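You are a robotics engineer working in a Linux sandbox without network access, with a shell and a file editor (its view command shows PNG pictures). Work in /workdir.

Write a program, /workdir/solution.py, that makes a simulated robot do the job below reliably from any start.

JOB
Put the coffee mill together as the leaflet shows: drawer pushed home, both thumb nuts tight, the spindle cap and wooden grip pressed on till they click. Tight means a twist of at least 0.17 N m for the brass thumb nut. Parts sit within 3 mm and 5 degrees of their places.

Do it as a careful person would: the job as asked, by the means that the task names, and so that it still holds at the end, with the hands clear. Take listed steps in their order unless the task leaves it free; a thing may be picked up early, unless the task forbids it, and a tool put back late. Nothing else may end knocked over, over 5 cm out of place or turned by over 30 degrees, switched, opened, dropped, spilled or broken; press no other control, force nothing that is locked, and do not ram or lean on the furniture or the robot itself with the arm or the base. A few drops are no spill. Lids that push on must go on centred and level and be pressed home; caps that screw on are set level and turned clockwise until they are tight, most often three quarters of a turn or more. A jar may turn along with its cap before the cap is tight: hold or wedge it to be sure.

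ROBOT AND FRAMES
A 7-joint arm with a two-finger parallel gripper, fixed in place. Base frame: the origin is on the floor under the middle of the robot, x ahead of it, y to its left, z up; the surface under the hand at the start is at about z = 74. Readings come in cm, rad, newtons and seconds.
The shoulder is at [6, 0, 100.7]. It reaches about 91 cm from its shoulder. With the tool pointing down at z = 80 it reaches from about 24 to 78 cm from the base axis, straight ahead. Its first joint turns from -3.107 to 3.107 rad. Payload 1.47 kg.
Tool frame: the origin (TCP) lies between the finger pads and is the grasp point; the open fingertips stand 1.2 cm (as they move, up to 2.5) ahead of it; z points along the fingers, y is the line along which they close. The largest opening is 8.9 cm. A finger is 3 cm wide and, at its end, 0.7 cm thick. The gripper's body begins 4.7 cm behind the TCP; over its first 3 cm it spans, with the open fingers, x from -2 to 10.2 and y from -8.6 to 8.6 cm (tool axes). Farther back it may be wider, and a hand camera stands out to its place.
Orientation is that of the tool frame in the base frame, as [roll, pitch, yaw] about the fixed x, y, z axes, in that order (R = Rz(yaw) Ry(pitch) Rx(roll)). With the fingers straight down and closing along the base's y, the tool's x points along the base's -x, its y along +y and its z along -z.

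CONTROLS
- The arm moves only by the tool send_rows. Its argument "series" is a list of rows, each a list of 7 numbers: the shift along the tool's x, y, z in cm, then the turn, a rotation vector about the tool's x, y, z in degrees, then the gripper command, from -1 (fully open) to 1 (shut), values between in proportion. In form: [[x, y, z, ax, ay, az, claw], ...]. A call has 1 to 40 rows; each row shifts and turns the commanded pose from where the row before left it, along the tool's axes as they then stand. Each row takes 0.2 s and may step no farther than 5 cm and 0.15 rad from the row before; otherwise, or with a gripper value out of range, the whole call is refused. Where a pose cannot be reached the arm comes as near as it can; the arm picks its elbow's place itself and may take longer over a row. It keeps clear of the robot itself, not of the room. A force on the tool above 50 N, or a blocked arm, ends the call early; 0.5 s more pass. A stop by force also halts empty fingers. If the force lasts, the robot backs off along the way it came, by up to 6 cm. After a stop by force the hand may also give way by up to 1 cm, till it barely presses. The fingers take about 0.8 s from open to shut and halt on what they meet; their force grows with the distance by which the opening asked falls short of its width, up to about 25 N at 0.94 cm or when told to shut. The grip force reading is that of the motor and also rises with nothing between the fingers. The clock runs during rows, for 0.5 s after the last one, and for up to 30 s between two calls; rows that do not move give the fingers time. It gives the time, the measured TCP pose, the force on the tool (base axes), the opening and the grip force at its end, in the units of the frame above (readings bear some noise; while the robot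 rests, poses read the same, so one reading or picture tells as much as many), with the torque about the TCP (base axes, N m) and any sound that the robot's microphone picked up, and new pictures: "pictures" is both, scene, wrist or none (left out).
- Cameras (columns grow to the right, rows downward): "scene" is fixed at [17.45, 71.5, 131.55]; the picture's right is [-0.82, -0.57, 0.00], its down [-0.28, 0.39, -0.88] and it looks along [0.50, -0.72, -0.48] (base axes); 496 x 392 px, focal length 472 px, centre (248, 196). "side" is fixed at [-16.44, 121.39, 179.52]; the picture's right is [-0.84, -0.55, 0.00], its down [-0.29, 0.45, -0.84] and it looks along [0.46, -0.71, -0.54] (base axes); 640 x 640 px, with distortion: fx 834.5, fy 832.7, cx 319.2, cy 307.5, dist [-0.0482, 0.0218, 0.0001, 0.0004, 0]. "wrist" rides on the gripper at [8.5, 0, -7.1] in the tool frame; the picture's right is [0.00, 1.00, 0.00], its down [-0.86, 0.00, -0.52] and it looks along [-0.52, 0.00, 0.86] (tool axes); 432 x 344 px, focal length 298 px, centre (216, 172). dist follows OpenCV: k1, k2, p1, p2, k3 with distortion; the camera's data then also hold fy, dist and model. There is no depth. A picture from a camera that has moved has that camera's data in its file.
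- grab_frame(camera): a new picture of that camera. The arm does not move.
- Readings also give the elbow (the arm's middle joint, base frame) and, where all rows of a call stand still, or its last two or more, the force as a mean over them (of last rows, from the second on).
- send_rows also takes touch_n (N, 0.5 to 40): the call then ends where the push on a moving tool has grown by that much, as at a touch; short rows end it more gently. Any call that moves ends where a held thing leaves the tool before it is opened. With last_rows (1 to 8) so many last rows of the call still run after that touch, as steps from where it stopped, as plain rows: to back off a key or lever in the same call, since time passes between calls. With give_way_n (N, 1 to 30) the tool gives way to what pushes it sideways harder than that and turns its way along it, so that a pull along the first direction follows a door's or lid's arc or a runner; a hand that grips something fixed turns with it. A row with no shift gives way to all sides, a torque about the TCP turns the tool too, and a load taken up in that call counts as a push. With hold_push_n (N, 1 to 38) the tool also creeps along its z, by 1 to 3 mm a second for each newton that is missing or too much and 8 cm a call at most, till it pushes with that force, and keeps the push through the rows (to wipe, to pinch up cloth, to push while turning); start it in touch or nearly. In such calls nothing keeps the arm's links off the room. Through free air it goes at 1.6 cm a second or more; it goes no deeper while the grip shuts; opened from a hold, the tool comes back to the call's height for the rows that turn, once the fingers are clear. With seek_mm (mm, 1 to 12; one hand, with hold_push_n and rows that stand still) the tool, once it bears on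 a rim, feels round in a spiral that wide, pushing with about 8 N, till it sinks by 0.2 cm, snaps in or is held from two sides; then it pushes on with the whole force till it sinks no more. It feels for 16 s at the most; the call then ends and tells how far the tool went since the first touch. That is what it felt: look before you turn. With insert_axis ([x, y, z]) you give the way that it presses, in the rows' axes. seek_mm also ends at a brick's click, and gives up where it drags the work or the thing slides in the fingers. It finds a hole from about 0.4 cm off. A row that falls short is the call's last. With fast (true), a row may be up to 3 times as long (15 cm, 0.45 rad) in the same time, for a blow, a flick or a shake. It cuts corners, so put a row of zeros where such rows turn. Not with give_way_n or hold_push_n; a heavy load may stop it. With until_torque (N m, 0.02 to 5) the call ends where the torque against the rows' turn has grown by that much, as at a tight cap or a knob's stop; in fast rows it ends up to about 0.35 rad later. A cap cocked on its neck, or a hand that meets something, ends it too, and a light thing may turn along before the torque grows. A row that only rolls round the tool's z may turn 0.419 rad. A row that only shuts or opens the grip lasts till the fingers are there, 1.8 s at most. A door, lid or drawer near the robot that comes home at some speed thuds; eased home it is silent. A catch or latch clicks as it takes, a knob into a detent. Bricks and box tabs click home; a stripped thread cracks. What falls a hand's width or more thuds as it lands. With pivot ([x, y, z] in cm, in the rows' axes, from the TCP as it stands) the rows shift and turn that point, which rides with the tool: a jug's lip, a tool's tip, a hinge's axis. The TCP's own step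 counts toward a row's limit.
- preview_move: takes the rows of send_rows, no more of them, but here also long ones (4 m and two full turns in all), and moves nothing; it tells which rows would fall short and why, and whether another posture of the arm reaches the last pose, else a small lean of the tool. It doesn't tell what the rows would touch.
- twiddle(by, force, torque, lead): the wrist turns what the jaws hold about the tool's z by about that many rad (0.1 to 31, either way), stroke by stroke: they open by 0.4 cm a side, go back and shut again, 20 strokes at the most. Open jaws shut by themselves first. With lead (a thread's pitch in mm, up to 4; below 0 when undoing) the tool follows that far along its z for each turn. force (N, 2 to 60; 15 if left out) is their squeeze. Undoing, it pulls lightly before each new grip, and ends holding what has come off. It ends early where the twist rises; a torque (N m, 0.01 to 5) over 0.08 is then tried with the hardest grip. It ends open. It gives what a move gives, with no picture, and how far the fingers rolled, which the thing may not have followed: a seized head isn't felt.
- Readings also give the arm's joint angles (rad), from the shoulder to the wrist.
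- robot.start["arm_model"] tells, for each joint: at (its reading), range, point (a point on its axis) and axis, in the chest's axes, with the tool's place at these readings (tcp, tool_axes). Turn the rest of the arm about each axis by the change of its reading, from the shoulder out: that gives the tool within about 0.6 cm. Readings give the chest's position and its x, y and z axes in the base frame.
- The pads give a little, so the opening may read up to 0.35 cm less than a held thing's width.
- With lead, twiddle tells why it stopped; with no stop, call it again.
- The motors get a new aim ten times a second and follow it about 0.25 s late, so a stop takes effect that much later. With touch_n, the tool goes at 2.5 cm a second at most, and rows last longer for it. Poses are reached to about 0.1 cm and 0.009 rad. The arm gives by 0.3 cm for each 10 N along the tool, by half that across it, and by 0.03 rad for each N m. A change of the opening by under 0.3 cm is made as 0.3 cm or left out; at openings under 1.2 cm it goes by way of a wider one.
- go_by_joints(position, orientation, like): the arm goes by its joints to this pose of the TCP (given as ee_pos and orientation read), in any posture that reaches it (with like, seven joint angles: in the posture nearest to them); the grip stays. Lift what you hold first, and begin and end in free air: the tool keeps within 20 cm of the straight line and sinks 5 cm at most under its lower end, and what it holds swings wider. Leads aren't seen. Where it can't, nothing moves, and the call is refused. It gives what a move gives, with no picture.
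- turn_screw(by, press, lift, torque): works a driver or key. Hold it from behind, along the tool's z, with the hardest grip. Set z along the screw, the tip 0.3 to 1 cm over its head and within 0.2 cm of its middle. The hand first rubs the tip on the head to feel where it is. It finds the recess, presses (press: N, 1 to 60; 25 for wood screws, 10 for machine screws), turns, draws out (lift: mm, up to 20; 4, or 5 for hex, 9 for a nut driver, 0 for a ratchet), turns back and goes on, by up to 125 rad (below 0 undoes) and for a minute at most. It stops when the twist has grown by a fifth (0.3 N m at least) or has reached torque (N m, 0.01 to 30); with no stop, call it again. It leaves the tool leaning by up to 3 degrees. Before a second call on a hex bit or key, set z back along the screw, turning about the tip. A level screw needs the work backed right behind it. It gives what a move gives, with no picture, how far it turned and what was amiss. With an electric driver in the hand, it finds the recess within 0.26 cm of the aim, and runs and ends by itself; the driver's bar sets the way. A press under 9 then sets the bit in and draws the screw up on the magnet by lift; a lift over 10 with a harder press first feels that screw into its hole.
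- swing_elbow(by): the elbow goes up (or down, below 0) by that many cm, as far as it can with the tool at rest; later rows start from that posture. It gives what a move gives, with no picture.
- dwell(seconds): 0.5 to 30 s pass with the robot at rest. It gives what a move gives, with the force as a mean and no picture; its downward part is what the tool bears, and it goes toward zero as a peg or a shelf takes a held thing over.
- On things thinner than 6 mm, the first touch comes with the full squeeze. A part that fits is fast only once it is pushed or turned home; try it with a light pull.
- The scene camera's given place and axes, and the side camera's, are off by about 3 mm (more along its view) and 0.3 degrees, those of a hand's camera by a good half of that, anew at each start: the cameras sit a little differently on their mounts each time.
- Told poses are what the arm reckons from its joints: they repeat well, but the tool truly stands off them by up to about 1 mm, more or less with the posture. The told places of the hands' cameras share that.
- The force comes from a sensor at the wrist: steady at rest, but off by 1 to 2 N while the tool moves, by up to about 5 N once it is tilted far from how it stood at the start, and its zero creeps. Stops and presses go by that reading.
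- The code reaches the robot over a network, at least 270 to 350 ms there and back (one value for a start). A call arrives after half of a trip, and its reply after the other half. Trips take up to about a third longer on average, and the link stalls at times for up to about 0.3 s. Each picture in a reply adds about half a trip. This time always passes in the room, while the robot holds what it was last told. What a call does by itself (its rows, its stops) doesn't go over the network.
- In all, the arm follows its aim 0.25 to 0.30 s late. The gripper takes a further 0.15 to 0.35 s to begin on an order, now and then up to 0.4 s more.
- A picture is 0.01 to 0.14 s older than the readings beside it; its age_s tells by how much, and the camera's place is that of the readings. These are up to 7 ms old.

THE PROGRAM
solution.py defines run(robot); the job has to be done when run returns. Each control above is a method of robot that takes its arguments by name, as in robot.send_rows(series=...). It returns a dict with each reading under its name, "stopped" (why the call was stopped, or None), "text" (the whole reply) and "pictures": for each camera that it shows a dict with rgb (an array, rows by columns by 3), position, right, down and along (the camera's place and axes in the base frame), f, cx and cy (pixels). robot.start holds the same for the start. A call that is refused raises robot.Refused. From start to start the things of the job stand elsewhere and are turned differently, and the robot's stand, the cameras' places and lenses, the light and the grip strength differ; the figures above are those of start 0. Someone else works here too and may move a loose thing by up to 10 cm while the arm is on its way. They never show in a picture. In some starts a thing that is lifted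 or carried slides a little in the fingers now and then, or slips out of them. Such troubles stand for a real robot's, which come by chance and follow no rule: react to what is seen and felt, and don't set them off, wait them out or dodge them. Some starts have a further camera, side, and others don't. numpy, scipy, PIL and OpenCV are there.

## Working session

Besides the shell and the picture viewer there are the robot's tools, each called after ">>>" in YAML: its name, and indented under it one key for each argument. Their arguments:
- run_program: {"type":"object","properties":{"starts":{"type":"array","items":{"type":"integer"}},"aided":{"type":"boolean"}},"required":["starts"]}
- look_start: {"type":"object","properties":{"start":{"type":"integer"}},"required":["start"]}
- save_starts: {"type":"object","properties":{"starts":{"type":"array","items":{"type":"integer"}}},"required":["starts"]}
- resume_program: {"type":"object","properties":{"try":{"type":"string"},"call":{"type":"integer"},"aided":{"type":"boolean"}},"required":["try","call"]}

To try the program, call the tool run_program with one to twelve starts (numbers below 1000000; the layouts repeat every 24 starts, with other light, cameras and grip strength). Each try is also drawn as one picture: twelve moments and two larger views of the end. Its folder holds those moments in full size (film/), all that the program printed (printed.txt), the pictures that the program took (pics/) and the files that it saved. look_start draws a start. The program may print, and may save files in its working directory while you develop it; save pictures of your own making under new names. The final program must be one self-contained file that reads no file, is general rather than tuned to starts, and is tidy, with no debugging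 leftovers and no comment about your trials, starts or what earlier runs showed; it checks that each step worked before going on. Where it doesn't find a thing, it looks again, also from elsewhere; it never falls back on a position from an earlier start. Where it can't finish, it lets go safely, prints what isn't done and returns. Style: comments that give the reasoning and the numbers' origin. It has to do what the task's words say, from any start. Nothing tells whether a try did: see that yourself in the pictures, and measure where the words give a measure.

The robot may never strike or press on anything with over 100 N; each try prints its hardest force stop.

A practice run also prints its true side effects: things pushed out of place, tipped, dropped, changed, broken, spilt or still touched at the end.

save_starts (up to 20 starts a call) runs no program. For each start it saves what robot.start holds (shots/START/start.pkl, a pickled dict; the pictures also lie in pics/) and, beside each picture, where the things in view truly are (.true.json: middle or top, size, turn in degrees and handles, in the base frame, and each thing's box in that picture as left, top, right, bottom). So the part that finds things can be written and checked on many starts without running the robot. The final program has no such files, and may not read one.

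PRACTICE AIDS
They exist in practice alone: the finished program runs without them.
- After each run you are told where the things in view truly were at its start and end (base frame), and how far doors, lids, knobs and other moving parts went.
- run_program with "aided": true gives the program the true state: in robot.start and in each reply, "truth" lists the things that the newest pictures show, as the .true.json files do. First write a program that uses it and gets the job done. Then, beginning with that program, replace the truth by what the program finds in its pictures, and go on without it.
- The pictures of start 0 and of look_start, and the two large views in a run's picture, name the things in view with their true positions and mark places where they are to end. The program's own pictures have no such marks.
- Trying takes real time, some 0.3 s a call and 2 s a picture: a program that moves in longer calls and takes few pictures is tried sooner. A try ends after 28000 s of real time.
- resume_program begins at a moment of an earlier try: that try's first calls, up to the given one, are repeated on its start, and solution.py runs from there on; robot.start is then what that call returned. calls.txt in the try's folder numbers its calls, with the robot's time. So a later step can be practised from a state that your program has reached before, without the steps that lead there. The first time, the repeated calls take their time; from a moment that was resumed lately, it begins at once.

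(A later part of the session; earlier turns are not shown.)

```bash
cd /workdir; cat src/d_view.py
```

```text
# ---------------------------------------------------------------- pictures

class Thing:
    """A shape at a pose; the pose is None while nobody knows where it is."""

    def __init__(self, shape, pose=None):
        self.shape, self.pose = shape, pose

    @property
    def middle(self):
        return carry(self.pose, self.shape.middle)

    def distance(self, points):
        return self.shape.distance(carry(inverse(self.pose), points))


def told_camera(picture):
    pose = shift(*picture["position"])
    pose[:3, :3] = Rotation.from_matrix(
        np.transpose([picture["right"], picture["down"], picture["along"]])).as_matrix()
    return pose


class Lens:
    """Where the wrist camera is told to sit on the hand, by how much it is off,
    and how it renders the table's colour."""

    def __init__(self, picture, tool):
        self.mount = inverse(tool) @ told_camera(picture)
        self.error = np.eye(4)
        self.table_tint = np.zeros(3)


class View:
    """One picture of the wrist camera, with its sharp edges."""

    BINS = 8                    # edge directions that the coarse search tells apart
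    TWIST = 2.5                 # an edge that is 23 degrees askew counts as 2 px away

    def __init__(self, picture, lens, opening):
        self.rgb, self.lens, self.opening = picture["rgb"], lens, opening
        self.told = told_camera(picture)
        self.focal = picture["f"]
        self.centre = np.array([picture["cx"], picture["cy"]]) - 0.5
        self.size = np.array(self.rgb.shape[1::-1])
        self.tool = self.told @ inverse(lens.mount)

    @property
    def camera(self):
        return self.told @ self.lens.error

    def project(self, points):
        """Pixels of points, and their depths."""
        camera = self.camera
        local = (points - camera[:3, 3]) @ camera[:3, :3]
        depth = np.maximum(local[..., 2], 1e-3)
        return self.centre + self.focal * local[..., :2] / depth[..., None], depth

    def across(self, points, directions):
        """For bits of edge: the unit normal in the picture, and by how many
        pixels they move along it for a shift by 1 cm along x, y and z."""
        camera = self.camera
        sight = points - camera[:3, 3]
        plane = np.cross(sight, directions)
        local = plane @ camera[:3, :2]
        scale = np.maximum(length(local), 1e-9)[..., None]
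        return local / scale, plane / scale * self.focal / (sight @ camera[:3, 2])[..., None]

    def framed(self, pixels):
        return ((pixels > 3) & (pixels < self.size - 4)).all(-1)

    @cached_property
    def open_area(self):
        """The pixels that the fingers leave free, less the picture's rim."""
        mask = np.pad(np.ones(self.size[::-1] - 2, np.uint8), 1)
        for finger in fingers(round(self.opening, 1), 0.15).solids:
            corners = np.array([(*c, z) for c in finger.loops[0] for z in finger.heights])
            pixels = self.project(carry(self.tool @ finger.at, corners))[0]
            cv2.fillConvexPoly(mask, cv2.convexHull(np.int32(np.clip(pixels, -9000, 9000))), 0)
        return mask.astype(bool)

    def area_beside(self, things):
        """The open pixels that are well clear of these things."""
        free = self.open_area.astype(np.uint8)
        for thing in things:
            pixels, depth = self.project(carry(thing.pose, thing.shape.skin))
            if depth.max() > 5:
                hull = cv2.convexHull(np.int32(pixels[depth > 5]))
                cv2.polylines(cv2.fillConvexPoly(free, hull, 0), [hull], True, 0, 4)
        return free.astype(bool)

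    def pick(self, image, pixels):
        u, v = np.moveaxis(np.clip(pixels + 0.5, 0, self.size - 1).astype(int), -1, 0)
        return image[v, u]

    def shows(self, points):
        pixels = self.project(points)[0]
        return self.framed(pixels) & self.pick(self.open_area, pixels)

    def on_level(self, pixels, z):
        """The points at a height that pixels show."""
        camera = self.camera
        rays = np.c_[(pixels - self.centre) / self.focal, np.ones(len(pixels))] @ camera[:3, :3].T
        return camera[:3, 3] + rays * (z - camera[2, 3]) / np.minimum(rays[:, 2:], -0.05)

    def tint(self, pixels):
        """Colours as the logarithms of red to green, of blue to green and of the
        brightness, less those of the table: the camera's cast and gain drop out."""
        red, green, blue = np.moveaxis(np.log(self.pick(self.rgb, pixels) + 8.0), -1, 0)
        return np.stack([red - green, blue - green, (red + green + blue) / 3], -1) - self.lens.table_tint

    @cached_property
    def edges(self):
        """Sharp edges to a fraction of a pixel, with their unit normals.  Shadows
        and the table's grain are soft, so they fail the test for a narrow peak."""
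        smooth = cv2.GaussianBlur(self.rgb.astype(np.float32), (0, 0), 0.7)
        dx, dy = (cv2.Scharr(smooth, -1, *order, scale=1 / 32) for order in ((1, 0), (0, 1)))
        xx, xy, yy = ((a * b).mean(2) for a, b in ((dx, dx), (dx, dy), (dy, dy)))
        angle = np.arctan2(2 * xy, xx - yy) / 2
        strength = np.sqrt((xx + yy + np.hypot(xx - yy, 2 * xy)) / 2)
        v, u = np.nonzero(strength > max(2.0, 2.5 * np.median(strength)))
        pixels, peak = np.c_[u, v], strength[v, u]
        normals = np.c_[np.cos(angle[v, u]), np.sin(angle[v, u])]
        far_back, back, front, far_front = (ndimage.map_coordinates(
            strength, (pixels + step * normals).T[::-1], order=1, mode="nearest") for step in (-2.5, -1, 1, 2.5))
        keep = (peak >= back) & (peak > front) & (np.minimum(far_back, far_front) < 0.55 * peak)
        offset = (back - front)[keep] / (2 * (back + front - 2 * peak)[keep])
        return pixels[keep] + offset[:, None] * normals[keep], normals[keep]

    def keyed(self, pixels, normals):
        """Pixels with two more coordinates for the edge's direction, whichever side is dark."""
        x, y = normals.T
        return np.c_[pixels, self.TWIST * (x * x - y * y), self.TWIST * 2 * x * y]

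    @cached_property
    def tree(self):
        return cKDTree(self.keyed(*self.edges))

    def bin_of(self, normals):
        return np.arctan2(normals[..., 1], normals[..., 0]) / np.pi * self.BINS

    @cached_property
    def gaps(self):
        """For each direction, the distance to the next such edge in quarter pixels."""
        pixels, normals = self.edges
        maps = np.ones((self.BINS, *self.size[::-1]), np.uint8)
        for number, plane in enumerate(maps):
            u, v = np.clip(pixels + 0.5, 0, self.size - 1).astype(int)[
                np.abs(wrap(self.bin_of(normals) - number, self.BINS)) < 0.9].T
            plane[v, u] = 0
            plane[:] = np.minimum(4 * cv2.distanceTransform(plane, cv2.DIST_L2, 3), 255)
        return maps

    def outline(self, thing, others=(), held=False):
        """The numbers of a thing's bits of edge that should show in this picture."""
        bits = thing.shape.edges[0]
        numbers = np.nonzero(facing(thing.shape, carry(inverse(thing.pose), self.camera[:3, 3])))[0]
        points = carry(thing.pose, bits[numbers, 0])
        if held:                # it lies between the fingers, not behind them
            others = [*others, Thing(fingers(round(self.opening, 1)), self.tool)]
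        numbers = numbers[self.framed(self.project(points)[0]) if held else self.shows(points)]
        points = carry(thing.pose, bits[numbers, 0] + 0.04 * (bits[numbers, 2] + bits[numbers, 3]))
        return numbers[~hidden(points, self.camera[:3, 3], [thing, *others])]

    def sweep(self, shape, pose, offsets, held=False):
        """A quick and rough score for a shape at a pose, shifted by each of many offsets."""
        camera = self.camera
        bits = shape.edges[0][facing(shape, carry(inverse(pose), camera[:3, 3]))]
        bits = bits[::len(bits) // 80 + 1]
        points = carry(pose, bits[:, 0])
        bins = np.round(self.bin_of(self.across(points, bits[:, 1] @ pose[:3, :3].T)[0])).astype(int) % self.BINS
        local = np.float32(camera[:3, :3].T @ (points - camera[:3, 3]).T)[:, :, None] + np.float32(
            camera[:3, :3].T @ offsets.T)[:, None]
        scale = np.float32(self.focal) / np.maximum(local[2], 1e-3)
        u, v = (np.clip(local[k] * scale + np.float32(self.centre[k] + 0.5), 0, self.size[k] - 1).astype(int)
                for k in (0, 1))
        gaps = self.gaps[bins[:, None], v, u] / (4 * scale)
        shown = self.open_area[v, u] | held & (v > 0) & (v < self.size[1] - 1)
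        return np.where(shown, 1 / (1 + (gaps / 0.18) ** 2), 0.25).mean(0)     # an edge 1.8 mm off counts half

    def match(self, thing, numbers, reach):
        """Pair bits of a thing's edge with the picture's edges.  Gives their places,
        their motion as in `across`, the pixels by which they miss, and their length in pixels."""
        bits = thing.shape.edges[0][numbers]
        points, directions = carry(thing.pose, bits[:, 0]), bits[:, 1] @ thing.pose[:3, :3].T
        pixels = self.project(points)[0]
        normals, motion = self.across(points, directions)
        _, found = self.tree.query(self.keyed(pixels, normals), distance_upper_bound=np.hypot(reach, 2.2))
        lost = found == self.tree.n
        miss = np.sum((self.edges[0][np.where(lost, 0, found)] - pixels) * normals, 1)
        span = length(self.project(points + thing.shape.spacing * directions)[0] - pixels)
        return points, motion, np.where(lost, 99.0, miss), span


def hidden(points, eye, things):
    """Which points lie behind one of the things."""
    behind = np.zeros(len(points), bool)
    if not len(points):
        return behind
    middle = points.mean(0)
    spread, sight = length(points - middle).max(), eye - middle

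    def in_line(centre, radius):
        along = np.clip((centre - middle) @ sight / (sight @ sight), 0, 1)
        return length(middle + along * sight - centre) < radius + spread * (1 - along) + 0.5

    for thing in things:
        if in_line(thing.middle, thing.shape.radius):
            back = inverse(thing.pose)
            for solid in thing.shape.solids:
                if in_line(carry(thing.pose, solid.middle), solid.radius):
                    behind |= solid.blocks(carry(back, points), carry(back, eye))
    return behind


def facing(shape, eye):
    """Which bits of edge show toward an eye: creases with a face turned to it
    (both faces, in a hollow), and the outlines of round faces."""
    bits, sharp, hollow = shape.edges
    first, second = (np.einsum("nk,...nk->...n", bits[:, face], eye[..., None, :] - bits[:, 0]) > 0 for face in (2, 3))
    return np.where(sharp, first | second, (first != second) & ~hollow)


def weights(miss, span, reach):
    """Tukey's weights; each 4 px of edge count as one reading that is good to half a pixel."""
    return np.clip(1 - (miss / reach) ** 2, 0, 1) ** 2 * span


LOOSE = (3, 3, 3, 60, 60, 60)   # how far a pose may be off: cm along x, y, z and degrees round them
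STANDING = (3, 3, 0.001, 0.001, 0.001, 60)


def fit(thing, views, others=(), doubt=LOOSE, axes=np.eye(4), reaches=(5, 3, 2, 1.5), held=False, pivot=None):
    """Move a thing till its edges lie on those in the pictures, and give its
    score.  `doubt` tells how far its present pose may be off, along `axes`."""
    frame = np.kron(np.eye(2), axes[:3, :3])
    prior = frame @ np.diag(np.r_[doubt[:3], np.radians(doubt[3:])] ** -2.0) @ frame.T
    pivot = thing.shape.middle if pivot is None else pivot
    gone = np.zeros(6)
    for number, reach in enumerate(reaches):
        if number % 2 == 0:
            shown = [view.outline(thing, others, held) for view in views]
        for _ in range(3):
            about = carry(thing.pose, pivot)
            matrix, pull = prior.copy(), -prior @ gone
            for view, numbers in zip(views, shown):
                points, motion, miss, span = view.match(thing, numbers, reach)
                slope = np.c_[motion, np.cross(points - about, motion)]
                weighted = slope.T * weights(miss, span, reach) / max(1, reach / 1.5) ** 2
                matrix += weighted @ slope
                pull += weighted @ miss
            step = np.linalg.solve(matrix, pull)
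            thing.pose = nudge(step, about) @ thing.pose
            gone += step
    return score(thing, views, others, held)


def score(thing, views, others=(), held=False):
    """The share of a thing's visible edges that the pictures show within about
    a pixel.  Little visible edge proves little: 10 px more count as missed."""
    found, total = 0.0, 10.0
    for view in views:
        _, _, miss, span = view.match(thing, view.outline(thing, others, held), 2.5)
        found += np.sum(span * np.exp(-(miss / 1.2) ** 2))
        total += span.sum()
    return found / total


def calibrate(lens, views, things, others=()):
    """Find how the camera sits on its mount, together with the poses of large
    things that stand flat on the table and show from many sides.  The task puts
    the mount's error at about 2 mm and 0.2 degrees."""
    doubt = np.r_[[0.2] * 3, np.radians([0.2] * 3), np.tile([3, 3, 0.001, 1e-5, 1e-5, 1], len(things))]
    gone = np.zeros(len(doubt))
    gone[:6] = np.r_[lens.error[:3, 3], rotation_vector(lens.error)]
    shown = [(view, number, view.outline(thing, [t for t in others if t is not thing]))
             for view in views for number, thing in enumerate(things)]
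    for reach in (6, 5, 4, 3, 3, 2, 2, 1.5, 1.5):
        matrix, pull = np.diag(doubt ** -2.0), -gone / doubt ** 2
        for view, number, numbers in shown:
            points, motion, miss, span = view.match(things[number], numbers, reach)
            camera = view.camera
            slope = np.zeros((len(points), len(doubt)))
            slope[:, :6] = -np.c_[motion @ camera[:3, :3], np.cross(points - camera[:3, 3], motion) @ camera[:3, :3]]
            slope[:, 6 + 6 * number:12 + 6 * number] = np.c_[motion, np.cross(points - things[number].middle, motion)]
            # The edges of one picture share the arm's error, so together they count for less.
            weighted = slope.T * weights(miss, span, reach) / 20
            matrix += weighted @ slope
            pull += weighted @ miss
        step = np.linalg.solve(matrix, pull)
        gone += step
        lens.error = lens.error @ nudge(step[:6])
        for thing, own in zip(things, step[6:].reshape(-1, 6)):
            thing.pose = nudge(own, thing.middle) @ thing.pose
```

```bash
cd /workdir; cat src/e_find.py; cat dev/wrap.py dev/replay.py dev/lg.sh dev/ed.py dev/build.sh
```

```text
# ---------------------------------------------------------------- finding things

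# Ranges of View.tint for each kind of surface: lowest and highest of its three numbers.
GREEN = (-0.55, -0.05, -0.7), (-0.25, 0.2, 0.7)
BLACK = (-0.6, -0.1, -9), (0.05, 0.6, -0.85)
STEEL = (-0.6, 0.13, -1.6), (-0.08, 0.6, 1.2)
DULL_STEEL = (-0.6, -0.15, -1.8), (0.0, 0.6, -0.05)   # it mirrors the board or the table
BRASS = (-0.35, -3, -1.8), (0.32, -0.1, 1.2)
PALE_BRASS = (-0.35, -3, -1.8), (0.13, -0.05, 1.2)
BRONZE = (0.12, -1.2, -1.8), (0.5, -0.1, 1.2)
RED = (0.36, -0.1, -1.2), (1.2, 0.5, 1.0)
OAK = (-0.1, -0.18, -1.2), (0.1, 0.18, 0.8)
WOOD = (-0.15, -0.7, -1.6), (0.35, 0.15, 0.7)

GRID = np.stack(np.meshgrid(np.arange(24, 97, 0.5), np.arange(-80, 80, 0.5), indexing="ij"), -1)    # over the table


def within(tints, colour):
    return ((tints > colour[0]) & (tints < colour[1])).all(-1)


def lattice(reach, step, first=X, second=Y):
    """Offsets that fill a disc."""
    line = np.arange(-(reach // step), reach // step + 0.5) * step
    offsets = (line[:, None, None] * first + line[:, None] * second).reshape(-1, 3)
    return offsets[length(offsets) <= reach + 1e-6]


def tilt_of(pose):
    return float(angle_between(pose[:3, 2], Z))


class Part(Thing):
    """A part of the mill, with the places where the fingers can pinch it.  It looks the
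    same at `spins` turns round its axis (0: at every turn), and with `flips` also
    upside down.  Fallen over, it leans by `lies` degrees."""

    def __init__(self, name, shape, colour, pinches, spins=0, flips=False, lies=90):
        super().__init__(shape)
        self.name, self.colour, self.pinches = name, colour, tuple(pinches)
        self.spins, self.flips, self.lies = spins, flips, lies
        self.last = None        # where it was last known to be
        self.seat = None        # its place in the mill's frame, once it is on the mill

    def lose(self):
        self.last, self.pose, self.seat = self.middle, None, None

    def alike(self, pose):
        """The poses that can't be told from this one."""
        sides = [np.eye(4)] + self.flips * [turn(Y, 180, self.shape.middle)]
        return np.array([pose @ turn(Z, yaw) @ side for side in sides for yaw in range(0, 360, 360 // (self.spins or 24))])

    def likelihood(self, pose):
        """Most parts stand upright, or nearly so on a board's edge; few lean oddly."""
        tilt = min(tilt_of(pose), 180 - tilt_of(pose)) if self.flips else tilt_of(pose)
        return 1.0 if tilt < 20 else 0.95 if abs(tilt - self.lies) < 15 else 0.85

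    def attitudes(self, upright):
        """Turns to try in a search, so close together that no edge is over 3 mm off."""
        step = min(20, np.degrees(0.6 / self.shape.size))

        def angles(span):
            return np.linspace(0, span, int(np.ceil(span / step)), False)

        if self.spins:
            sides = [(X, 0)] if upright else [(X, 90), (X, -90), (X, 180), (X, 155), (Y, 90), (Y, -90), (Y, 168)]
            return [turn(Z, yaw) @ turn(*side) for side in sides for yaw in angles(360 / self.spins)]
        if upright:             # a wide part may stand with one side on a board's edge
            return [np.eye(4)] + [turn(Z, yaw) @ turn(Y, 11) for yaw in range(0, 360, 30) if 1.9 < self.shape.bounds[1, 0]]
        tilts = np.r_[angles(90)[1:], 90, [] if self.flips else 180 - angles(90)]
        return [turn(Z, yaw / max(0.02, np.sin(np.radians(tilt)))) @ turn(Y, tilt)
                for tilt in tilts for yaw in angles(360 * max(0.02, np.sin(np.radians(tilt))))]


def colour_share(views, colours, z, things=()):
    """For each point of the grid at a height, the share of pictures that show it in
    one of these colours, and the number of pictures that show it past the things."""
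    points = np.dstack([GRID, np.full(GRID.shape[:2], z)])
    right, seen = np.zeros(GRID.shape[:2]), np.zeros(GRID.shape[:2])
    for view in views:
        pixels = view.project(points)[0]
        shown, tints = view.pick(view.area_beside(things), pixels), view.tint(pixels)
        seen += shown
        right += shown & np.any([within(tints, colour) for colour in colours], 0)
    return right / np.maximum(seen, 1), seen


def patches(mask, least):
    """The grid points of each patch that covers so many square cm, the largest first."""
    labels, count = ndimage.label(ndimage.binary_opening(mask, iterations=2))
    found = [GRID[labels == number + 1] for number in range(count)]
    return sorted((np.float32(patch) for patch in found if len(patch) / 4 > least), key=len, reverse=True)


def learn_table_tint(lens, views):
    """Most of what the pictures show is the table, whose wood is redder than green and greener than blue."""
    lens.table_tint = np.zeros(3)
    points = np.c_[GRID[::4, ::4].reshape(-1, 2), np.full(GRID[::4, ::4, 0].size, TABLE)]
    tints = np.concatenate([view.tint(view.project(points[view.shows(points)])[0]) for view in views])
    lens.table_tint = np.median(tints[tints[:, 0] - tints[:, 1] > 0.2], 0)


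def find_boards(views):
    """The two largest green patches, the left one first."""
    green = patches(colour_share(views, [GREEN], TABLE + BOARD)[0] > 0.3, 300)[:2]
    if len(green) < 2:
        raise Trouble("the two boards with the parts are not in sight")
    boards = []
    for shape, patch in zip((LEFT_BOARD, RIGHT_BOARD), sorted(green, key=lambda patch: -patch[:, 1].mean())):
        middle, _, yaw = cv2.minAreaRect(patch)
        boards.append(Thing(shape, shift(*middle, TABLE) @ turn(Z, wrap(yaw, 90))))
        fit(boards[-1], nearest_views(views, boards[-1].middle, 9), doubt=STANDING, reaches=(12, 8, 5, 3))
    return boards


def find_leaflet(views, board):
    """The leaflet's foot runs along the far edge of the right board."""
    pose, offsets = shift(*board.pose[:2, 3], TABLE) @ shift(16.3, -3), lattice(6, 0.3)
    scores = sum(view.sweep(LEAFLET, pose, offsets) for view in nearest_views(views, pose[:3, 3] + 8 * Z, 5))
    return Thing(LEAFLET, shift(*offsets[scores.argmax()]) @ pose)


def find_clutter(views, things):
    """Things such as cloths that have no part in the job: patches in neither the table's
    nor the boards' colour, and larger than any part.  Each is boxed in 4 cm high."""
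    share, seen = colour_share(views, [OAK, GREEN], TABLE + 1, things)
    foreign = ndimage.gaussian_filter(np.float32((share < 0.3) & (seen > 0)), 2.5) > 0.6
    outlines = [cv2.convexHull(patch)[:, 0] for patch in patches(foreign, 160)]
    return [Thing(Shape(Solid(outline, (0, 4))), shift(z=TABLE)) for outline in outlines]


def find_mill(views):
    """The mill has the only wide black disc; its edges then tell how it is turned."""
    disc = np.float32(length(np.dstack(np.mgrid[-8:9, -8:9])) < 8.5)
    blackness = cv2.filter2D(colour_share(views, [BLACK], TABLE + 9.3)[0], -1, disc / disc.sum())
    place = np.array([*GRID.reshape(-1, 2)[blackness.argmax()], TABLE])
    views, offsets = nearest_views(views, place + 9 * Z, 7), lattice(1.5, 0.3)
    scores = np.array([sum(view.sweep(MILL, shift(*place) @ turn(Z, yaw), offsets) for view in views)
                       for yaw in range(0, 180, 3)])
    yaw, offset = np.unravel_index(scores.argmax(), scores.shape)
    mill = Thing(MILL, shift(*place + offsets[offset]) @ turn(Z, 3 * yaw))
    if face_front(mill, views) < 0.35:
        raise Trouble("the mill is not in sight")
    return mill


def face_front(mill, views):
    """Only the drawer's opening and the wider foot tell the mill's front from its back."""
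    other = Thing(MILL, mill.pose @ turn(Z, 180))
    scores = [fit(thing, views, doubt=STANDING, reaches=(8, 5, 3, 2)) for thing in (mill, other)]
    if scores[1] > scores[0]:
        mill.pose = other.pose
    return max(scores)


def nearest_views(views, point, count):
    """The pictures that look most nearly at a point."""
    return sorted(views, key=lambda view: angle_between(point - view.camera[:3, 3], view.camera[:3, 2])
                  + 30 * ~view.shows(point))[:count]


def seeds(part, views, things, z, homes, count):
    """Places at a height where sharp edges crowd that have the part's colour on one side
    and belong to none of the things known.  Those near one of its likely homes come first."""
    crowd, seen = np.zeros(GRID.shape[:2]), np.zeros(GRID.shape[:2])
    boards = [thing for thing in things if SLAB in thing.shape.solids]
    for view in views:
        free = view.area_beside(thing for thing in things if thing not in boards and thing.middle[2] > z - 1.2)
        pixels, normals = view.edges
        keep = view.pick(free, pixels) & (within(view.tint(pixels + 2 * normals), part.colour)
                                                       | within(view.tint(pixels - 2 * normals), part.colour))
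        points = view.on_level(pixels[keep], z)
        for board in boards:
            points = points[np.abs(SLAB.distance(carry(inverse(board.pose), points) * [1, 1, 0] + 0.4 * Z) - 0.1) > 0.49]
        crowd += np.histogram2d(*points[:, :2].T, [np.r_[line, 99] - 0.25 for line in (GRID[:, 0, 0], GRID[0, :, 1])],
                                weights=view.project(points)[1] / view.focal)[0]
        seen += view.shows(np.dstack([GRID, np.full(GRID.shape[:2], z)]))
    size = min(part.shape.size, 4.5)
    crowd = ndimage.gaussian_filter(crowd / (seen + 0.5), 1.4 * size)
    peaks = (crowd == ndimage.maximum_filter(crowd, int(3 * size) | 1)) & (crowd > 0.003)
    away = np.min([length(GRID[peaks] - home[:2]) for home in homes], 0)
    return [np.array([*place, z]) for place in GRID[peaks][np.argsort(-crowd[peaks] / (1 + (away / 28) ** 4))[:count]]]


def colour_of(thing, views, others):
    tints = [np.zeros((0, 3))]
    for view in views:
        points = carry(thing.pose, thing.shape.core)
        points = points[view.shows(points)]
        tints.append(view.tint(view.project(points[~hidden(points, view.camera[:3, 3], others)])[0]))
    tints = np.concatenate(tints)
    return np.median(tints, 0) if len(tints) else np.full(3, 9.0)


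def belief(part, pose, views, others):
    """The score of a pose.  It counts for nothing inside something or in mid air, and for less
    the more its colour is off; metal mirrors what is round it, so a little off is no fault."""
    guess = Thing(part.shape, pose)
    views, skin = nearest_views(views, guess.middle, 5), carry(pose, part.shape.skin)
    near = [other for other in others if length(other.middle - guess.middle) < other.shape.radius + part.shape.radius + 1]
    gap = min([skin[:, 2].min() - TABLE] + [other.distance(skin).min() for other in near])
    if abs(gap) > 0.7:
        return 0.0
    tint = colour_of(guess, views, others)
    off = length((tint - np.clip(tint, *part.colour)) / (0.15, 0.15, 0.4))
    return score(guess, views, others) * part.likelihood(pose) * (1 - 0.5 * gap ** 2) * np.exp(-off ** 2)


def best_shift(shape, pose, views, offsets, held=False):
    scores = np.mean([view.sweep(shape, pose, offsets, held) for view in views], 0)
    return scores.max(), shift(*offsets[scores.argmax()]) @ pose


def first(pair):
    return pair[0]


def guesses(part, seed, views, upright):
    """The poses near a seed that the pictures speak for most."""
    size = part.shape.size
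    views, offsets = nearest_views(views, seed, 4), lattice(0.7 + 0.9 * size, 0.2 + 0.025 * size)
    found = []
    for attitude in part.attitudes(upright):
        height = -carry(attitude, part.shape.skin - part.shape.middle)[:, 2].min()
        pose = shift(*seed + (height - 0.9) * Z) @ attitude @ shift(*-part.shape.middle)
        found.append(best_shift(part.shape, pose, views[:2 if size > 4 else 1], offsets))
    best = []
    for _, pose in sorted(found, key=first)[-10:]:
        # One picture leaves the distance open: slide along its line of sight till the others agree.
        sight = unit(carry(pose, part.shape.middle) - views[0].camera[:3, 3])
        worth, pose = best_shift(part.shape, pose, views, np.arange(-2, 2.1, 0.2)[:, None] * sight)
        best.append((worth * part.likelihood(pose), pose))
    return best


def climb(shape, pose, views):
    """Better a guess in steps that are wide enough to get past a neighbouring edge."""
    cube = 0.2 * np.array(list(itertools.product(range(-3, 4), repeat=3)))
    step = min(12, np.degrees(0.4 / shape.size))
    worth, pose = best_shift(shape, pose, views, cube)
    for _ in range(4):
        middle = carry(pose, shape.middle)
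        turned = max((best_shift(shape, turn(axis, sign * step, middle) @ pose, views, cube[length(cube) < 0.45])
                      for axis in (X, Y, Z) for sign in (1, -1)), key=first)
        if turned[0] < worth + 0.005:
            break
        worth, pose = turned
    return pose


def locate(part, views, others, places, upright, fits=6):
    """Search pictures for a part at some places, upright or in all other attitudes.
    Gives the best score and its pose."""
    best = 0.0, None
    for _, pose in sorted((guess for seed in places for guess in guesses(part, seed, views, upright)), key=first)[::-1][:fits]:
        nearest = nearest_views(views, carry(pose, part.shape.middle), 5)
        guess = Thing(part.shape, climb(part.shape, pose, nearest[:4]))
        fit(guess, nearest, others, (1, 1, 0.3, 15, 15, 15), reaches=(4, 2.5, 2, 1.5))
        best = max(best, (belief(part, guess.pose, views, others), guess.pose), key=first)
        if best[0] > 0.75:
            break
    return best


SURE, FAIR = 0.64, 0.42         # true fits score 0.6 to 0.9; a wrong shape on a real thing gets up to 0.55


def find_parts(parts, views, things, homes):
    """Give each of these parts its pose, if the pictures show it.  The clear cases
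    are settled first, so that a doubtful one can't take the place of another part."""
    things, hopes = list(things), {part: (0.0, None) for part in parts}

    def settle(part, least):
        if hopes[part][0] > least:
            hopes[part] = belief(part, hopes[part][1], views, things), hopes[part][1]
        if hopes[part][0] > least:
            part.pose = hopes.pop(part)[1]
            things.append(part)

    for upright, least in ((True, SURE), (True, SURE - 0.08), (False, SURE)):
        for part in list(hopes):
            count = int(np.clip((28 if upright else 12) / part.shape.size, 3, 14))
            places = seeds(part, views, things, TABLE + 1.5, homes, count)
            hopes[part] = max(hopes[part], locate(part, views, things, places, upright), key=first)
            settle(part, least if part.shape.size > 4 else SURE)    # a long outline seldom fits by chance
    for part in sorted(hopes, key=lambda part: -hopes[part][0]):
        settle(part, FAIR)


# ======== dev wrapper
import pickle, time, traceback, os, sys
np.set_printoptions(precision=2, suppress=True, linewidth=200, legacy="1.25")
_log = None; _state = dict(t=0, n=0, pic=0, truth=[], job=None)
_NAMES = {'mill': 'coffee mill', 'burr': 'ring burr', 'spindle': 'mill spindle', 'spring': 'coil spring', 'collar': 'spring collar', 'hopper': 'bean hopper', 'pillar': 'brass pillar', 'lid': 'hopper lid', 'bridge': 'iron bridge', 'bush': 'bearing bush', 'wheel': 'setting wheel', 'washer': 'fibre washer', 'crank': 'crank handle', 'drawer': 'mill drawer', 'nut': 'brass thumb nut', 'cap': 'spindle cap', 'grip': 'wooden grip'}
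def LOG(*a):
    if _log: print(f"{_state['t']:6.1f} #{_state['n']}", *a, file=_log)
def _draw(view, things, others, held):
    k = 2; im = cv2.resize((255 * (view.rgb[..., ::-1] / 255.) ** .7).astype(np.uint8), None, fx=k, fy=k, interpolation=cv2.INTER_CUBIC)
    for i, t in enumerate(things):
        if t.pose is None: continue
        n = view.outline(t, [x for x in others if x is not t], held and i == 0)
        pts, _, miss, _ = view.match(t, n, 2)
        for p, m in zip(view.project(pts)[0], miss): cv2.circle(im, tuple(np.int32(((p + .5) * k - .5) * 8)), 7, (0, 255, 0) if abs(m) < 1 else (0, 0, 255), -1, 16, 3)
    return im
def SHOW(name, views, things, others, held=False):
    if not _log: return
    os.makedirs('show', exist_ok=True)
    cv2.imwrite(f"show/{_state['n']:04d}_{name}.jpg", np.hstack([_draw(v, things, others, held) for v in views[:3]]), [cv2.IMWRITE_JPEG_QUALITY, 85])
    _save(f"show/{_state['n']:04d}_{name}.pkl", views=[v.number for v in views], things=[t.pose for t in things])
    for t in things:
        true = [x for x in _state['truth'] if x['name'] == _NAMES.get(getattr(t, 'name', name.split('_')[-1] if t.shape is not MILL else 'mill'))]
        if true and t.pose is not None and t.shape is not MILL:
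            x = min(true, key=lambda x: length(x['centre'] - t.middle))
            LOG('      true', x['name'], x['centre'], 'tilt', x['tilt'], 'yaw', x['yaw'], 'mine-true', t.middle - x['centre'], 'tilt', round(tilt_of(t.pose), 1))
def _save(path, **more):
    j = _state['job']
    pickle.dump(dict(n=_state['n'], error=j.lens.error, mount=j.lens.mount, tint=j.lens.table_tint, boards=[b.pose for b in j.boards], mill=j.mill.pose, others=[(None if o.shape is LEAFLET else o.shape.solids[0].loops[0], o.pose) for o in j.others],
        parts=[(p.pose, p.seat, p.last) for p in j.parts], held=j.held and j.parts.index(j.held), hold=j.hold, grasp=j.grasp and vars(j.grasp), claw=j.arm.claw, aim=j.arm.aim, model=_state['model'], **more), open(path, 'wb'))
def _load(j, d):
    j.lens.error, j.lens.mount, j.lens.table_tint = d['error'], d['mount'], d['tint']
    j.boards = [Thing(s, p) for s, p in zip((LEFT_BOARD, RIGHT_BOARD), d['boards'])]; j.mill.pose = d['mill']
    j.others = [Thing(LEAFLET if o is None else Shape(Solid(o, (0, 4))), p) for o, p in d['others']]
    for p, v in zip(j.parts, d['parts']): p.pose, p.seat, p.last = v
    j.held = None if d['held'] is None else j.parts[d['held']]; j.hold = d['hold']; j.grasp = d['grasp'] and Grasp(**d['grasp']); j.arm.claw, j.arm.aim = d['claw'], d['aim']
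def CHECKPOINT(job, steps):
    LOG('=====', steps[0].name, 'cpu', round(time.process_time())); _save(f'step{len(STEPS) - len(steps):02d}.pkl', step=len(STEPS) - len(steps))
class _Robot:
    def __init__(s, robot): s.r, s.start, s.Refused = robot, dict(robot.start), robot.Refused
    def __getattr__(s, name):
        def call(**k):
            _state['n'] += 1
            try: o = getattr(s.r, name)(**k)
            except s.Refused as e: _state['n'] -= 1; LOG('REFUSED', name, e); raise
            _state['t'] = o.get('t', _state['t'])
            if name == 'grab_frame': _state['truth'] = o.get('truth', [])
            odd = [l for l in o['text'].split('\n') if not l.startswith(('stopped', 't:', 'ee_', 'orient', 'contact', 'moment', 'opening', 'gripper_f', 'joint', 'elbow', 'chest', 'mean force', 'stops so far'))]
            if name != 'grab_frame' and (odd or o['stopped'] and 'as much as was asked' not in o['stopped']): LOG('   !', name, (o['stopped'] or '')[:90], odd, 'open', o['opening'])
            return o
        return call
_look = Scout.look
def _looking(self):
    v = _look(self); v.number = _state['n']; os.makedirs('views', exist_ok=True)
    pickle.dump(dict(png=cv2.imencode('.png', v.rgb)[1], told=v.told, f=v.focal, centre=v.centre, opening=v.opening, truth=_state['truth']), open(f'views/{v.number:04d}.pkl', 'wb')); return v
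Scout.look = _looking
_init = Scout.__init__
def _initing(self, robot): _state['job'] = self; _init(self, robot)
Scout.__init__ = _initing
_run = run
def run(robot):
    global _log
    _log = open('log.txt', 'w', buffering=1); robot = _Robot(robot)
    try:
        if 'arm_model' not in robot.start:
            d = pickle.load(open(open('/workdir/dev/resume.txt').read().strip(), 'rb')); robot.start.update(d['model']); _state['n'] = d['n']; _state['model'] = d['model']
            robot.start['pictures'] = dict(wrist=dict(position=[0, 0, 0], right=X, down=Y, along=Z))
            job = Job(robot); _load(job, d); steps = STEPS[d['step']:]
            try:
                while steps: CHECKPOINT(job, steps); job.do(steps[0]); steps.pop(0)
            except Trouble as t: print('Stopped', t)
            job.withdraw()
        else:
            _state['model'] = {k: robot.start[k] for k in ('arm_model', 'chest position', 'chest axes')}
            _run(robot)
    except Exception:
        LOG(traceback.format_exc()); print('CRASH', traceback.format_exc()[-600:])
    LOG('END cpu', round(time.process_time()))
import sys,glob,pickle; sys.path.insert(0,'/workdir/dev'); sys.path.insert(0,'/workdir/tmp')
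import sol; from sol import *
import geo; from geo import tile
class FakeRobot:
    class Refused(Exception): pass
def rundir(r):
    return sorted(glob.glob(f'/workdir/runs/*{r}'))[-1]
def view(d,n,lens):
    v=pickle.load(open(f'{d}/views/{n:04d}.pkl','rb'))
    w=View(dict(rgb=cv2.imdecode(v['png'],1),position=v['told'][:3,3],right=v['told'][:3,0],down=v['told'][:3,1],along=v['told'][:3,2],f=v['f'],cx=v['centre'][0]+.5,cy=v['centre'][1]+.5),lens,v['opening'])
    w.number=n; w.truth=v['truth']; return w
def load(r,n):
    "job as it stood at show/n (or 'step05'), its views, the shown poses"
    d=rundir(r); f=f'{d}/{n}.pkl' if isinstance(n,str) else sorted(glob.glob(f'{d}/show/{n:04d}_*.pkl'))[-1]; s=pickle.load(open(f,'rb'))
    R=FakeRobot(); R.start=dict(geo.start(0)); R.start.update(s['model']); j=Job(R); sol._load(j,s); j.arm.pose=j.arm.aim; j.arm.joints=j.arm.solve(j.arm.pose)[0][0]; j.dir=d
    V=[view(d,k,j.lens) for k in s.get('views',[])]
    if V: j.arm.opening=V[-1].opening
    j.part=lambda name:[p for p in j.parts if p.name==name]
    return j,V,s.get('things')
def draw(views,things,others=(),held=False,k=2):
    return [cv2.resize(sol._draw(v,things,list(others),held),None,fx=k/2,fy=k/2,interpolation=cv2.INTER_CUBIC) for v in views]
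sol._log=sys.stdout; sol.SHOW=lambda *a,**k:None
#!/bin/bash
# lg.sh run from to : thinned log between two ===== markers
f=$(ls -d /workdir/runs/*$1 | tail -1)/log.txt
awk -v a="===== $2" -v b="===== $3" 'index($0,a){p=1} p&&index($0,b)&&!index($0,a){exit} p' $f | grep -v " route \|glide\| mill 0\.[5-9]" | cut -c1-${4:-190}
def sub(f,a,b):
    f='/workdir/src/'+[n for n in __import__('os').listdir('/workdir/src') if n.startswith(f+'_')][0]
    s=open(f).read(); assert s.count(a)==1,(f,a[:80],s.count(a)); open(f,'w').write(s.replace(a,b))
def between(f,a,z,b):
    "replace from the start of a up to (not including) z"
    f='/workdir/src/'+[n for n in __import__('os').listdir('/workdir/src') if n.startswith(f+'_')][0]
    s=open(f).read(); assert s.count(a)==1,(f,a[:80],s.count(a)); i=s.index(a); k=s.index(z,i+1) if z else len(s); open(f,'w').write(s[:i]+b+s[k:])
#!/bin/bash
# build.sh [dev|final] -> solution.py ; always also dev/sol.py (with the dev wrapper)
cd /workdir; cat src/[a-z]_*.py dev/wrap.py > dev/sol.py
if [ "$1" = dev ]; then cp dev/sol.py solution.py; elif [ "$1" = final ]; then cat src/[a-z]_*.py | grep -v '#D$' > solution.py; fi
python -m py_compile dev/sol.py solution.py; python -m pyflakes dev/sol.py 2>/dev/null
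```

```bash
cd /workdir; ls runs | tail -12; dev/lg.sh 033_start133 spring pillar 200 | head -90
```

```text
032_start126
032_start139
033_start120
033_start123
033_start124
033_start125
033_start127
033_start128
033_start131
033_start133
033_start135
033_start136
 638.0 #344 ===== spring cpu 68
 645.1 #348 confirm spring [0.63, 0.62, 0.57] (array([61.83, 26.31, 75.89]), 2)
 645.1 #348       true coil spring [61.9, 26.2, 75.8] tilt 0 yaw 46.0 mine-true [-0.07  0.11  0.09] tilt 2.1
 645.1 #348 plan spring 5.5 (3.4, 14, 15)
 650.8 #351 take spring 0.64 0.57 True [ 0.   -0.01 -0.01]
 650.8 #351       true coil spring [61.9, 26.2, 75.8] tilt 0 yaw 46.0 mine-true [-0.06  0.1   0.08] tilt 2.9
 658.1 #354 grip 1.65 1.6 [ 0.02 -0.04  0.02]
 660.2 #356 gauge spring 0.68 0.68 [ 0.21 -0.07 -0.1 ] [ -1.04 -20.17  -0.51] 1.59
 660.2 #356       true coil spring [61.9, 26.3, 78.4] tilt 2 yaw 47.0 mine-true [-0.29  0.08  0.08] tilt 21.9
 666.2 #360 gauge spring 0.57 0.62 [ 0.    0.   -0.13] [ 1.43 -1.6   1.05] 1.59
 666.2 #360       true coil spring [56.1, -6.2, 96.4] tilt 22 yaw 64.0 mine-true [-0.3   0.08 -0.09] tilt 2.7
 666.2 #360 guide spindle [0.63 0.63] [-0.03  0.05 18.97] [-0.2   0.27 -0.  ]
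 666.2 #360       true coil spring [56.1, -6.2, 96.4] tilt 22 yaw 64.0 mine-true [-0.3   0.08 -0.09] tilt 2.7
 666.2 #360       true mill spindle [56.0, -6.2, 86.6] tilt 0 yaw -107.0 mine-true [0.01 0.16 0.04] tilt 0.3
 673.0 #363 gate 19.3 0 19.44 [ 0.1 -0.3  1.6] [0.06 0.01]
 674.9 #365 gauge spring 0.64 0.65 [ 0.03  0.01 -0.  ] [ 0.2  -0.91  0.12] 1.59
 674.9 #365       true coil spring [56.1, -6.1, 96.7] tilt 23 yaw 65.0 mine-true [-0.27  0.   -0.24] tilt 1.0
 674.9 #365 guide spindle [0.52 0.55] [-0.06  0.04 18.97] [-0.45  0.11 -0.  ]
 674.9 #365       true coil spring [56.1, -6.1, 96.7] tilt 23 yaw 65.0 mine-true [-0.27  0.   -0.24] tilt 1.0
 674.9 #365       true mill spindle [56.0, -6.2, 86.6] tilt 0 yaw -107.0 mine-true [-0.05  0.15  0.04] tilt 0.5
 686.0 #370 gate 19.3 1 19.27 [ 0.  -0.4  0.6] [0.   0.01]
 692.9 #374 gate 19.3 2 19.31 [ 0.  -0.6  0.8] [-0.06  0.15]
 700.2 #378 gate 19.3 3 19.22 [ 0.  -0.5  0.8] [ 0.02 -0.14]
 707.1 #382 gate 19.3 4 19.3 [-0.1 -0.6  1.1] [-0.15  0.03]
 713.9 #386 gate 19.3 5 19.27 [ 0.  -0.4  0.5] [ 0.13 -0.05]
 720.6 #390 gate 19.3 6 19.25 [ 0.  -0.5  1. ] [-0.13 -0.11]
 727.7 #394 gate 19.3 7 19.29 [-0.2 -0.6  0.9] [0.16 0.1 ]
 729.5 #396 gauge spring 0.59 0.61 [ 0. -0.  0.] [-0.32 -0.44 -0.24] 1.59
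 729.5 #396       true coil spring [56.2, -6.3, 96.7] tilt 24 yaw 65.0 mine-true [-0.29  0.07 -0.25] tilt 0.7
 729.5 #396 guide spindle [0.38 0.48] [-0.12  0.04 18.97] [-0.28 -0.26 -0.  ]
 729.5 #396       true coil spring [56.2, -6.3, 96.7] tilt 24 yaw 65.0 mine-true [-0.29  0.07 -0.25] tilt 0.7
 729.5 #396       true mill spindle [56.0, -6.2, 86.6] tilt 0 yaw -107.0 mine-true [-0.01  0.19  0.04] tilt 0.4
 735.4 #398 gate 19.3 8 18.57 [ 0.  -0.4  0.1] [0.02 0.28]
 755.4 #406 stall? 12.79 10.400000000000006 [ 5.3 -0.4 -0.8]
 770.1 #412 stall? 12.27 10.400000000000006 [ 4.5 -0.3 -0.7]
 785.8 #417 lowered 11.35 10.400000000000006 [ 4.2 -0.4 -0.9]
 801.3 #428 guide spindle [0.62 0.62] [ 0.01 -0.01 18.97] [-0.11 -0.06 -0.  ]
 801.3 #428 examine spring [0.33, 0.39] short -0.22 aside 0.10 askew 2.6
 801.3 #428       true coil spring [60.0, -5.5, 84.2] tilt 91 yaw 97.0 mine-true [-3.98 -0.6   0.93] tilt 2.5
 801.3 #428 ===== collar cpu 72
 808.6 #433 confirm collar [0.84] (array([62.97, 14.6 , 75.74]), 1)
 808.6 #433       true spring collar [63.0, 14.5, 75.8] tilt 0 yaw -90.0 mine-true [-0.03  0.1  -0.06] tilt 1.4
 808.6 #433 plan collar 2.2 (0.2, 1, 0)
 814.9 #436 take collar 0.84 0.87 True [-0.01  0.01  0.02]
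 814.9 #436       true spring collar [63.0, 14.5, 75.8] tilt 0 yaw -90.0 mine-true [-0.04  0.1  -0.04] tilt 2.1
 822.4 #439 grip 2.2 2.2 [-0.04  0.02 -0.07]
 824.5 #441 gauge collar 0.7 0.72 [ 0.05  0.02 -0.05] [ 1.54  1.84 -0.03] 2.2
 824.5 #441       true spring collar [63.0, 14.6, 78.8] tilt 0 yaw -90.0 mine-true [-0.05  0.03 -0.12] tilt 1.4
 828.1 #444 gauge collar 0.72 0.73 [ 0.    0.01 -0.01] [ 0.09  0.64 -0.01] 2.2
 828.1 #444       true spring collar [55.9, -6.2, 96.0] tilt 1 yaw -116.0 mine-true [-0.01  0.09 -0.08] tilt 0.6
 828.1 #444 guide spindle [0.65 0.64] [-0.   -0.   18.97] [ 0.06  0.02 -0.  ]
 828.1 #444       true spring collar [55.9, -6.2, 96.0] tilt 1 yaw -116.0 mine-true [-0.01  0.09 -0.08] tilt 0.6
 828.1 #444       true mill spindle [56.0, -6.1, 86.6] tilt 0 yaw -113.0 mine-true [-0.04  0.02  0.04] tilt 0.1
 833.9 #446 gate 19.3 0 18.51 [ 0.7 -0.4  0.5] [ 0.04 -0.09]
 840.9 #448 stall? 12.45 12.849999999920513 [ 0.5 -0.4  0.6]
 840.9 #448 lowered 12.45 12.849999999920513 [ 0.5 -0.4  0.6]
 852.4 #456 guide spindle [0.52 0.52] [-0.01 -0.02 18.97] [ 0.05 -0.06 -0.  ]
 852.4 #456 examine collar [0.12, 0.23] short 4.88 aside 0.10 askew 3.0
 852.4 #456       true spring collar [55.9, -6.2, 84.8] tilt 0 yaw -118.0 mine-true [0.17 0.07 6.8 ] tilt 3.0
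 852.4 #456 TROUBLE the collar is not in line with its place
 864.2 #464 confirm collar [0.15, 0.21, 0.31] (array([57.01, -5.28, 92.83]), 87)
 864.2 #464       true spring collar [55.9, -6.2, 84.8] tilt 0 yaw -118.0 mine-true [1.11 0.92 8.03] tilt 86.7
 864.2 #464 search collar search_on_mill [56.07 -6.13 91.6 ]
 880.1 #473 suspects collar [(0.84, array([56., -6., 85.])), (0.84, array([56., -6., 85.])), (0.84, array([56., -6., 85.])), (0.84, array([56., -6., 85.]))]
 903.1 #479 confirm collar [0.73, 0.73, 0.74] (array([55.88, -6.07, 84.66]), 2)
 903.1 #479       true spring collar [55.9, -6.2, 84.8] tilt 0 yaw -118.0 mine-true [-0.02  0.13 -0.14] tilt 2.0
 903.1 #479 plan collar 24.0 None
 903.1 #479 TROUBLE the fingers can't get at the collar
 949.1 #490 confirm collar [0.86] (array([55.91, -6.11, 84.75]), 3)
 949.1 #490       true spring collar [55.9, -6.2, 84.8] tilt 0 yaw -118.0 mine-true [ 0.01  0.09 -0.05] tilt 3.1
 949.1 #490 plan collar 24.0 None
 949.1 #490 TROUBLE the fingers can't get at the collar
 993.8 #499 confirm collar [0.86] (array([55.92, -6.12, 84.71]), 2)
 993.8 #499       true spring collar [55.9, -6.2, 84.8] tilt 0 yaw -118.0 mine-true [ 0.02  0.08 -0.09] tilt 1.5
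 993.8 #499 plan collar 24.0 None
 993.8 #499 TROUBLE the fingers can't get at the collar
1040.0 #510 confirm collar [0.83] (array([55.92, -6.13, 84.77]), 5)
1040.0 #510       true spring collar [55.9, -6.2, 84.8] tilt 0 yaw -118.0 mine-true [ 0.02  0.07 -0.03] tilt 4.9
1040.0 #510 plan collar 24.0 None
1040.0 #510 TROUBLE the fingers can't get at the collar
1085.1 #520 confirm collar [0.81] (array([55.91, -6.12, 84.73]), 3)
1085.1 #520       true spring collar [55.9, -6.2, 84.8] tilt 0 yaw -118.0 mine-true [ 0.01  0.08 -0.07] tilt 2.5
1085.1 #520 plan collar 24.0 None
1085.1 #520 TROUBLE the fingers can't get at the collar
1132.1 #531 confirm collar [0.84] (array([55.91, -6.16, 84.77]), 5)
1132.1 #531       true spring collar [55.9, -6.2, 84.8] tilt 0 yaw -118.0 mine-true [ 0.01  0.04 -0.03] tilt 4.5
1132.1 #531 plan collar 24.0 None
1132.1 #531 TROUBLE the fingers can't get at the collar
1179.0 #542 confirm collar [0.74, 0.74, 0.75] (array([55.92, -6.13, 84.75]), 7)
1179.0 #542       true spring collar [55.9, -6.2, 84.8] tilt 0 yaw -118.0 mine-true [ 0.02  0.07 -0.05] tilt 6.7
```

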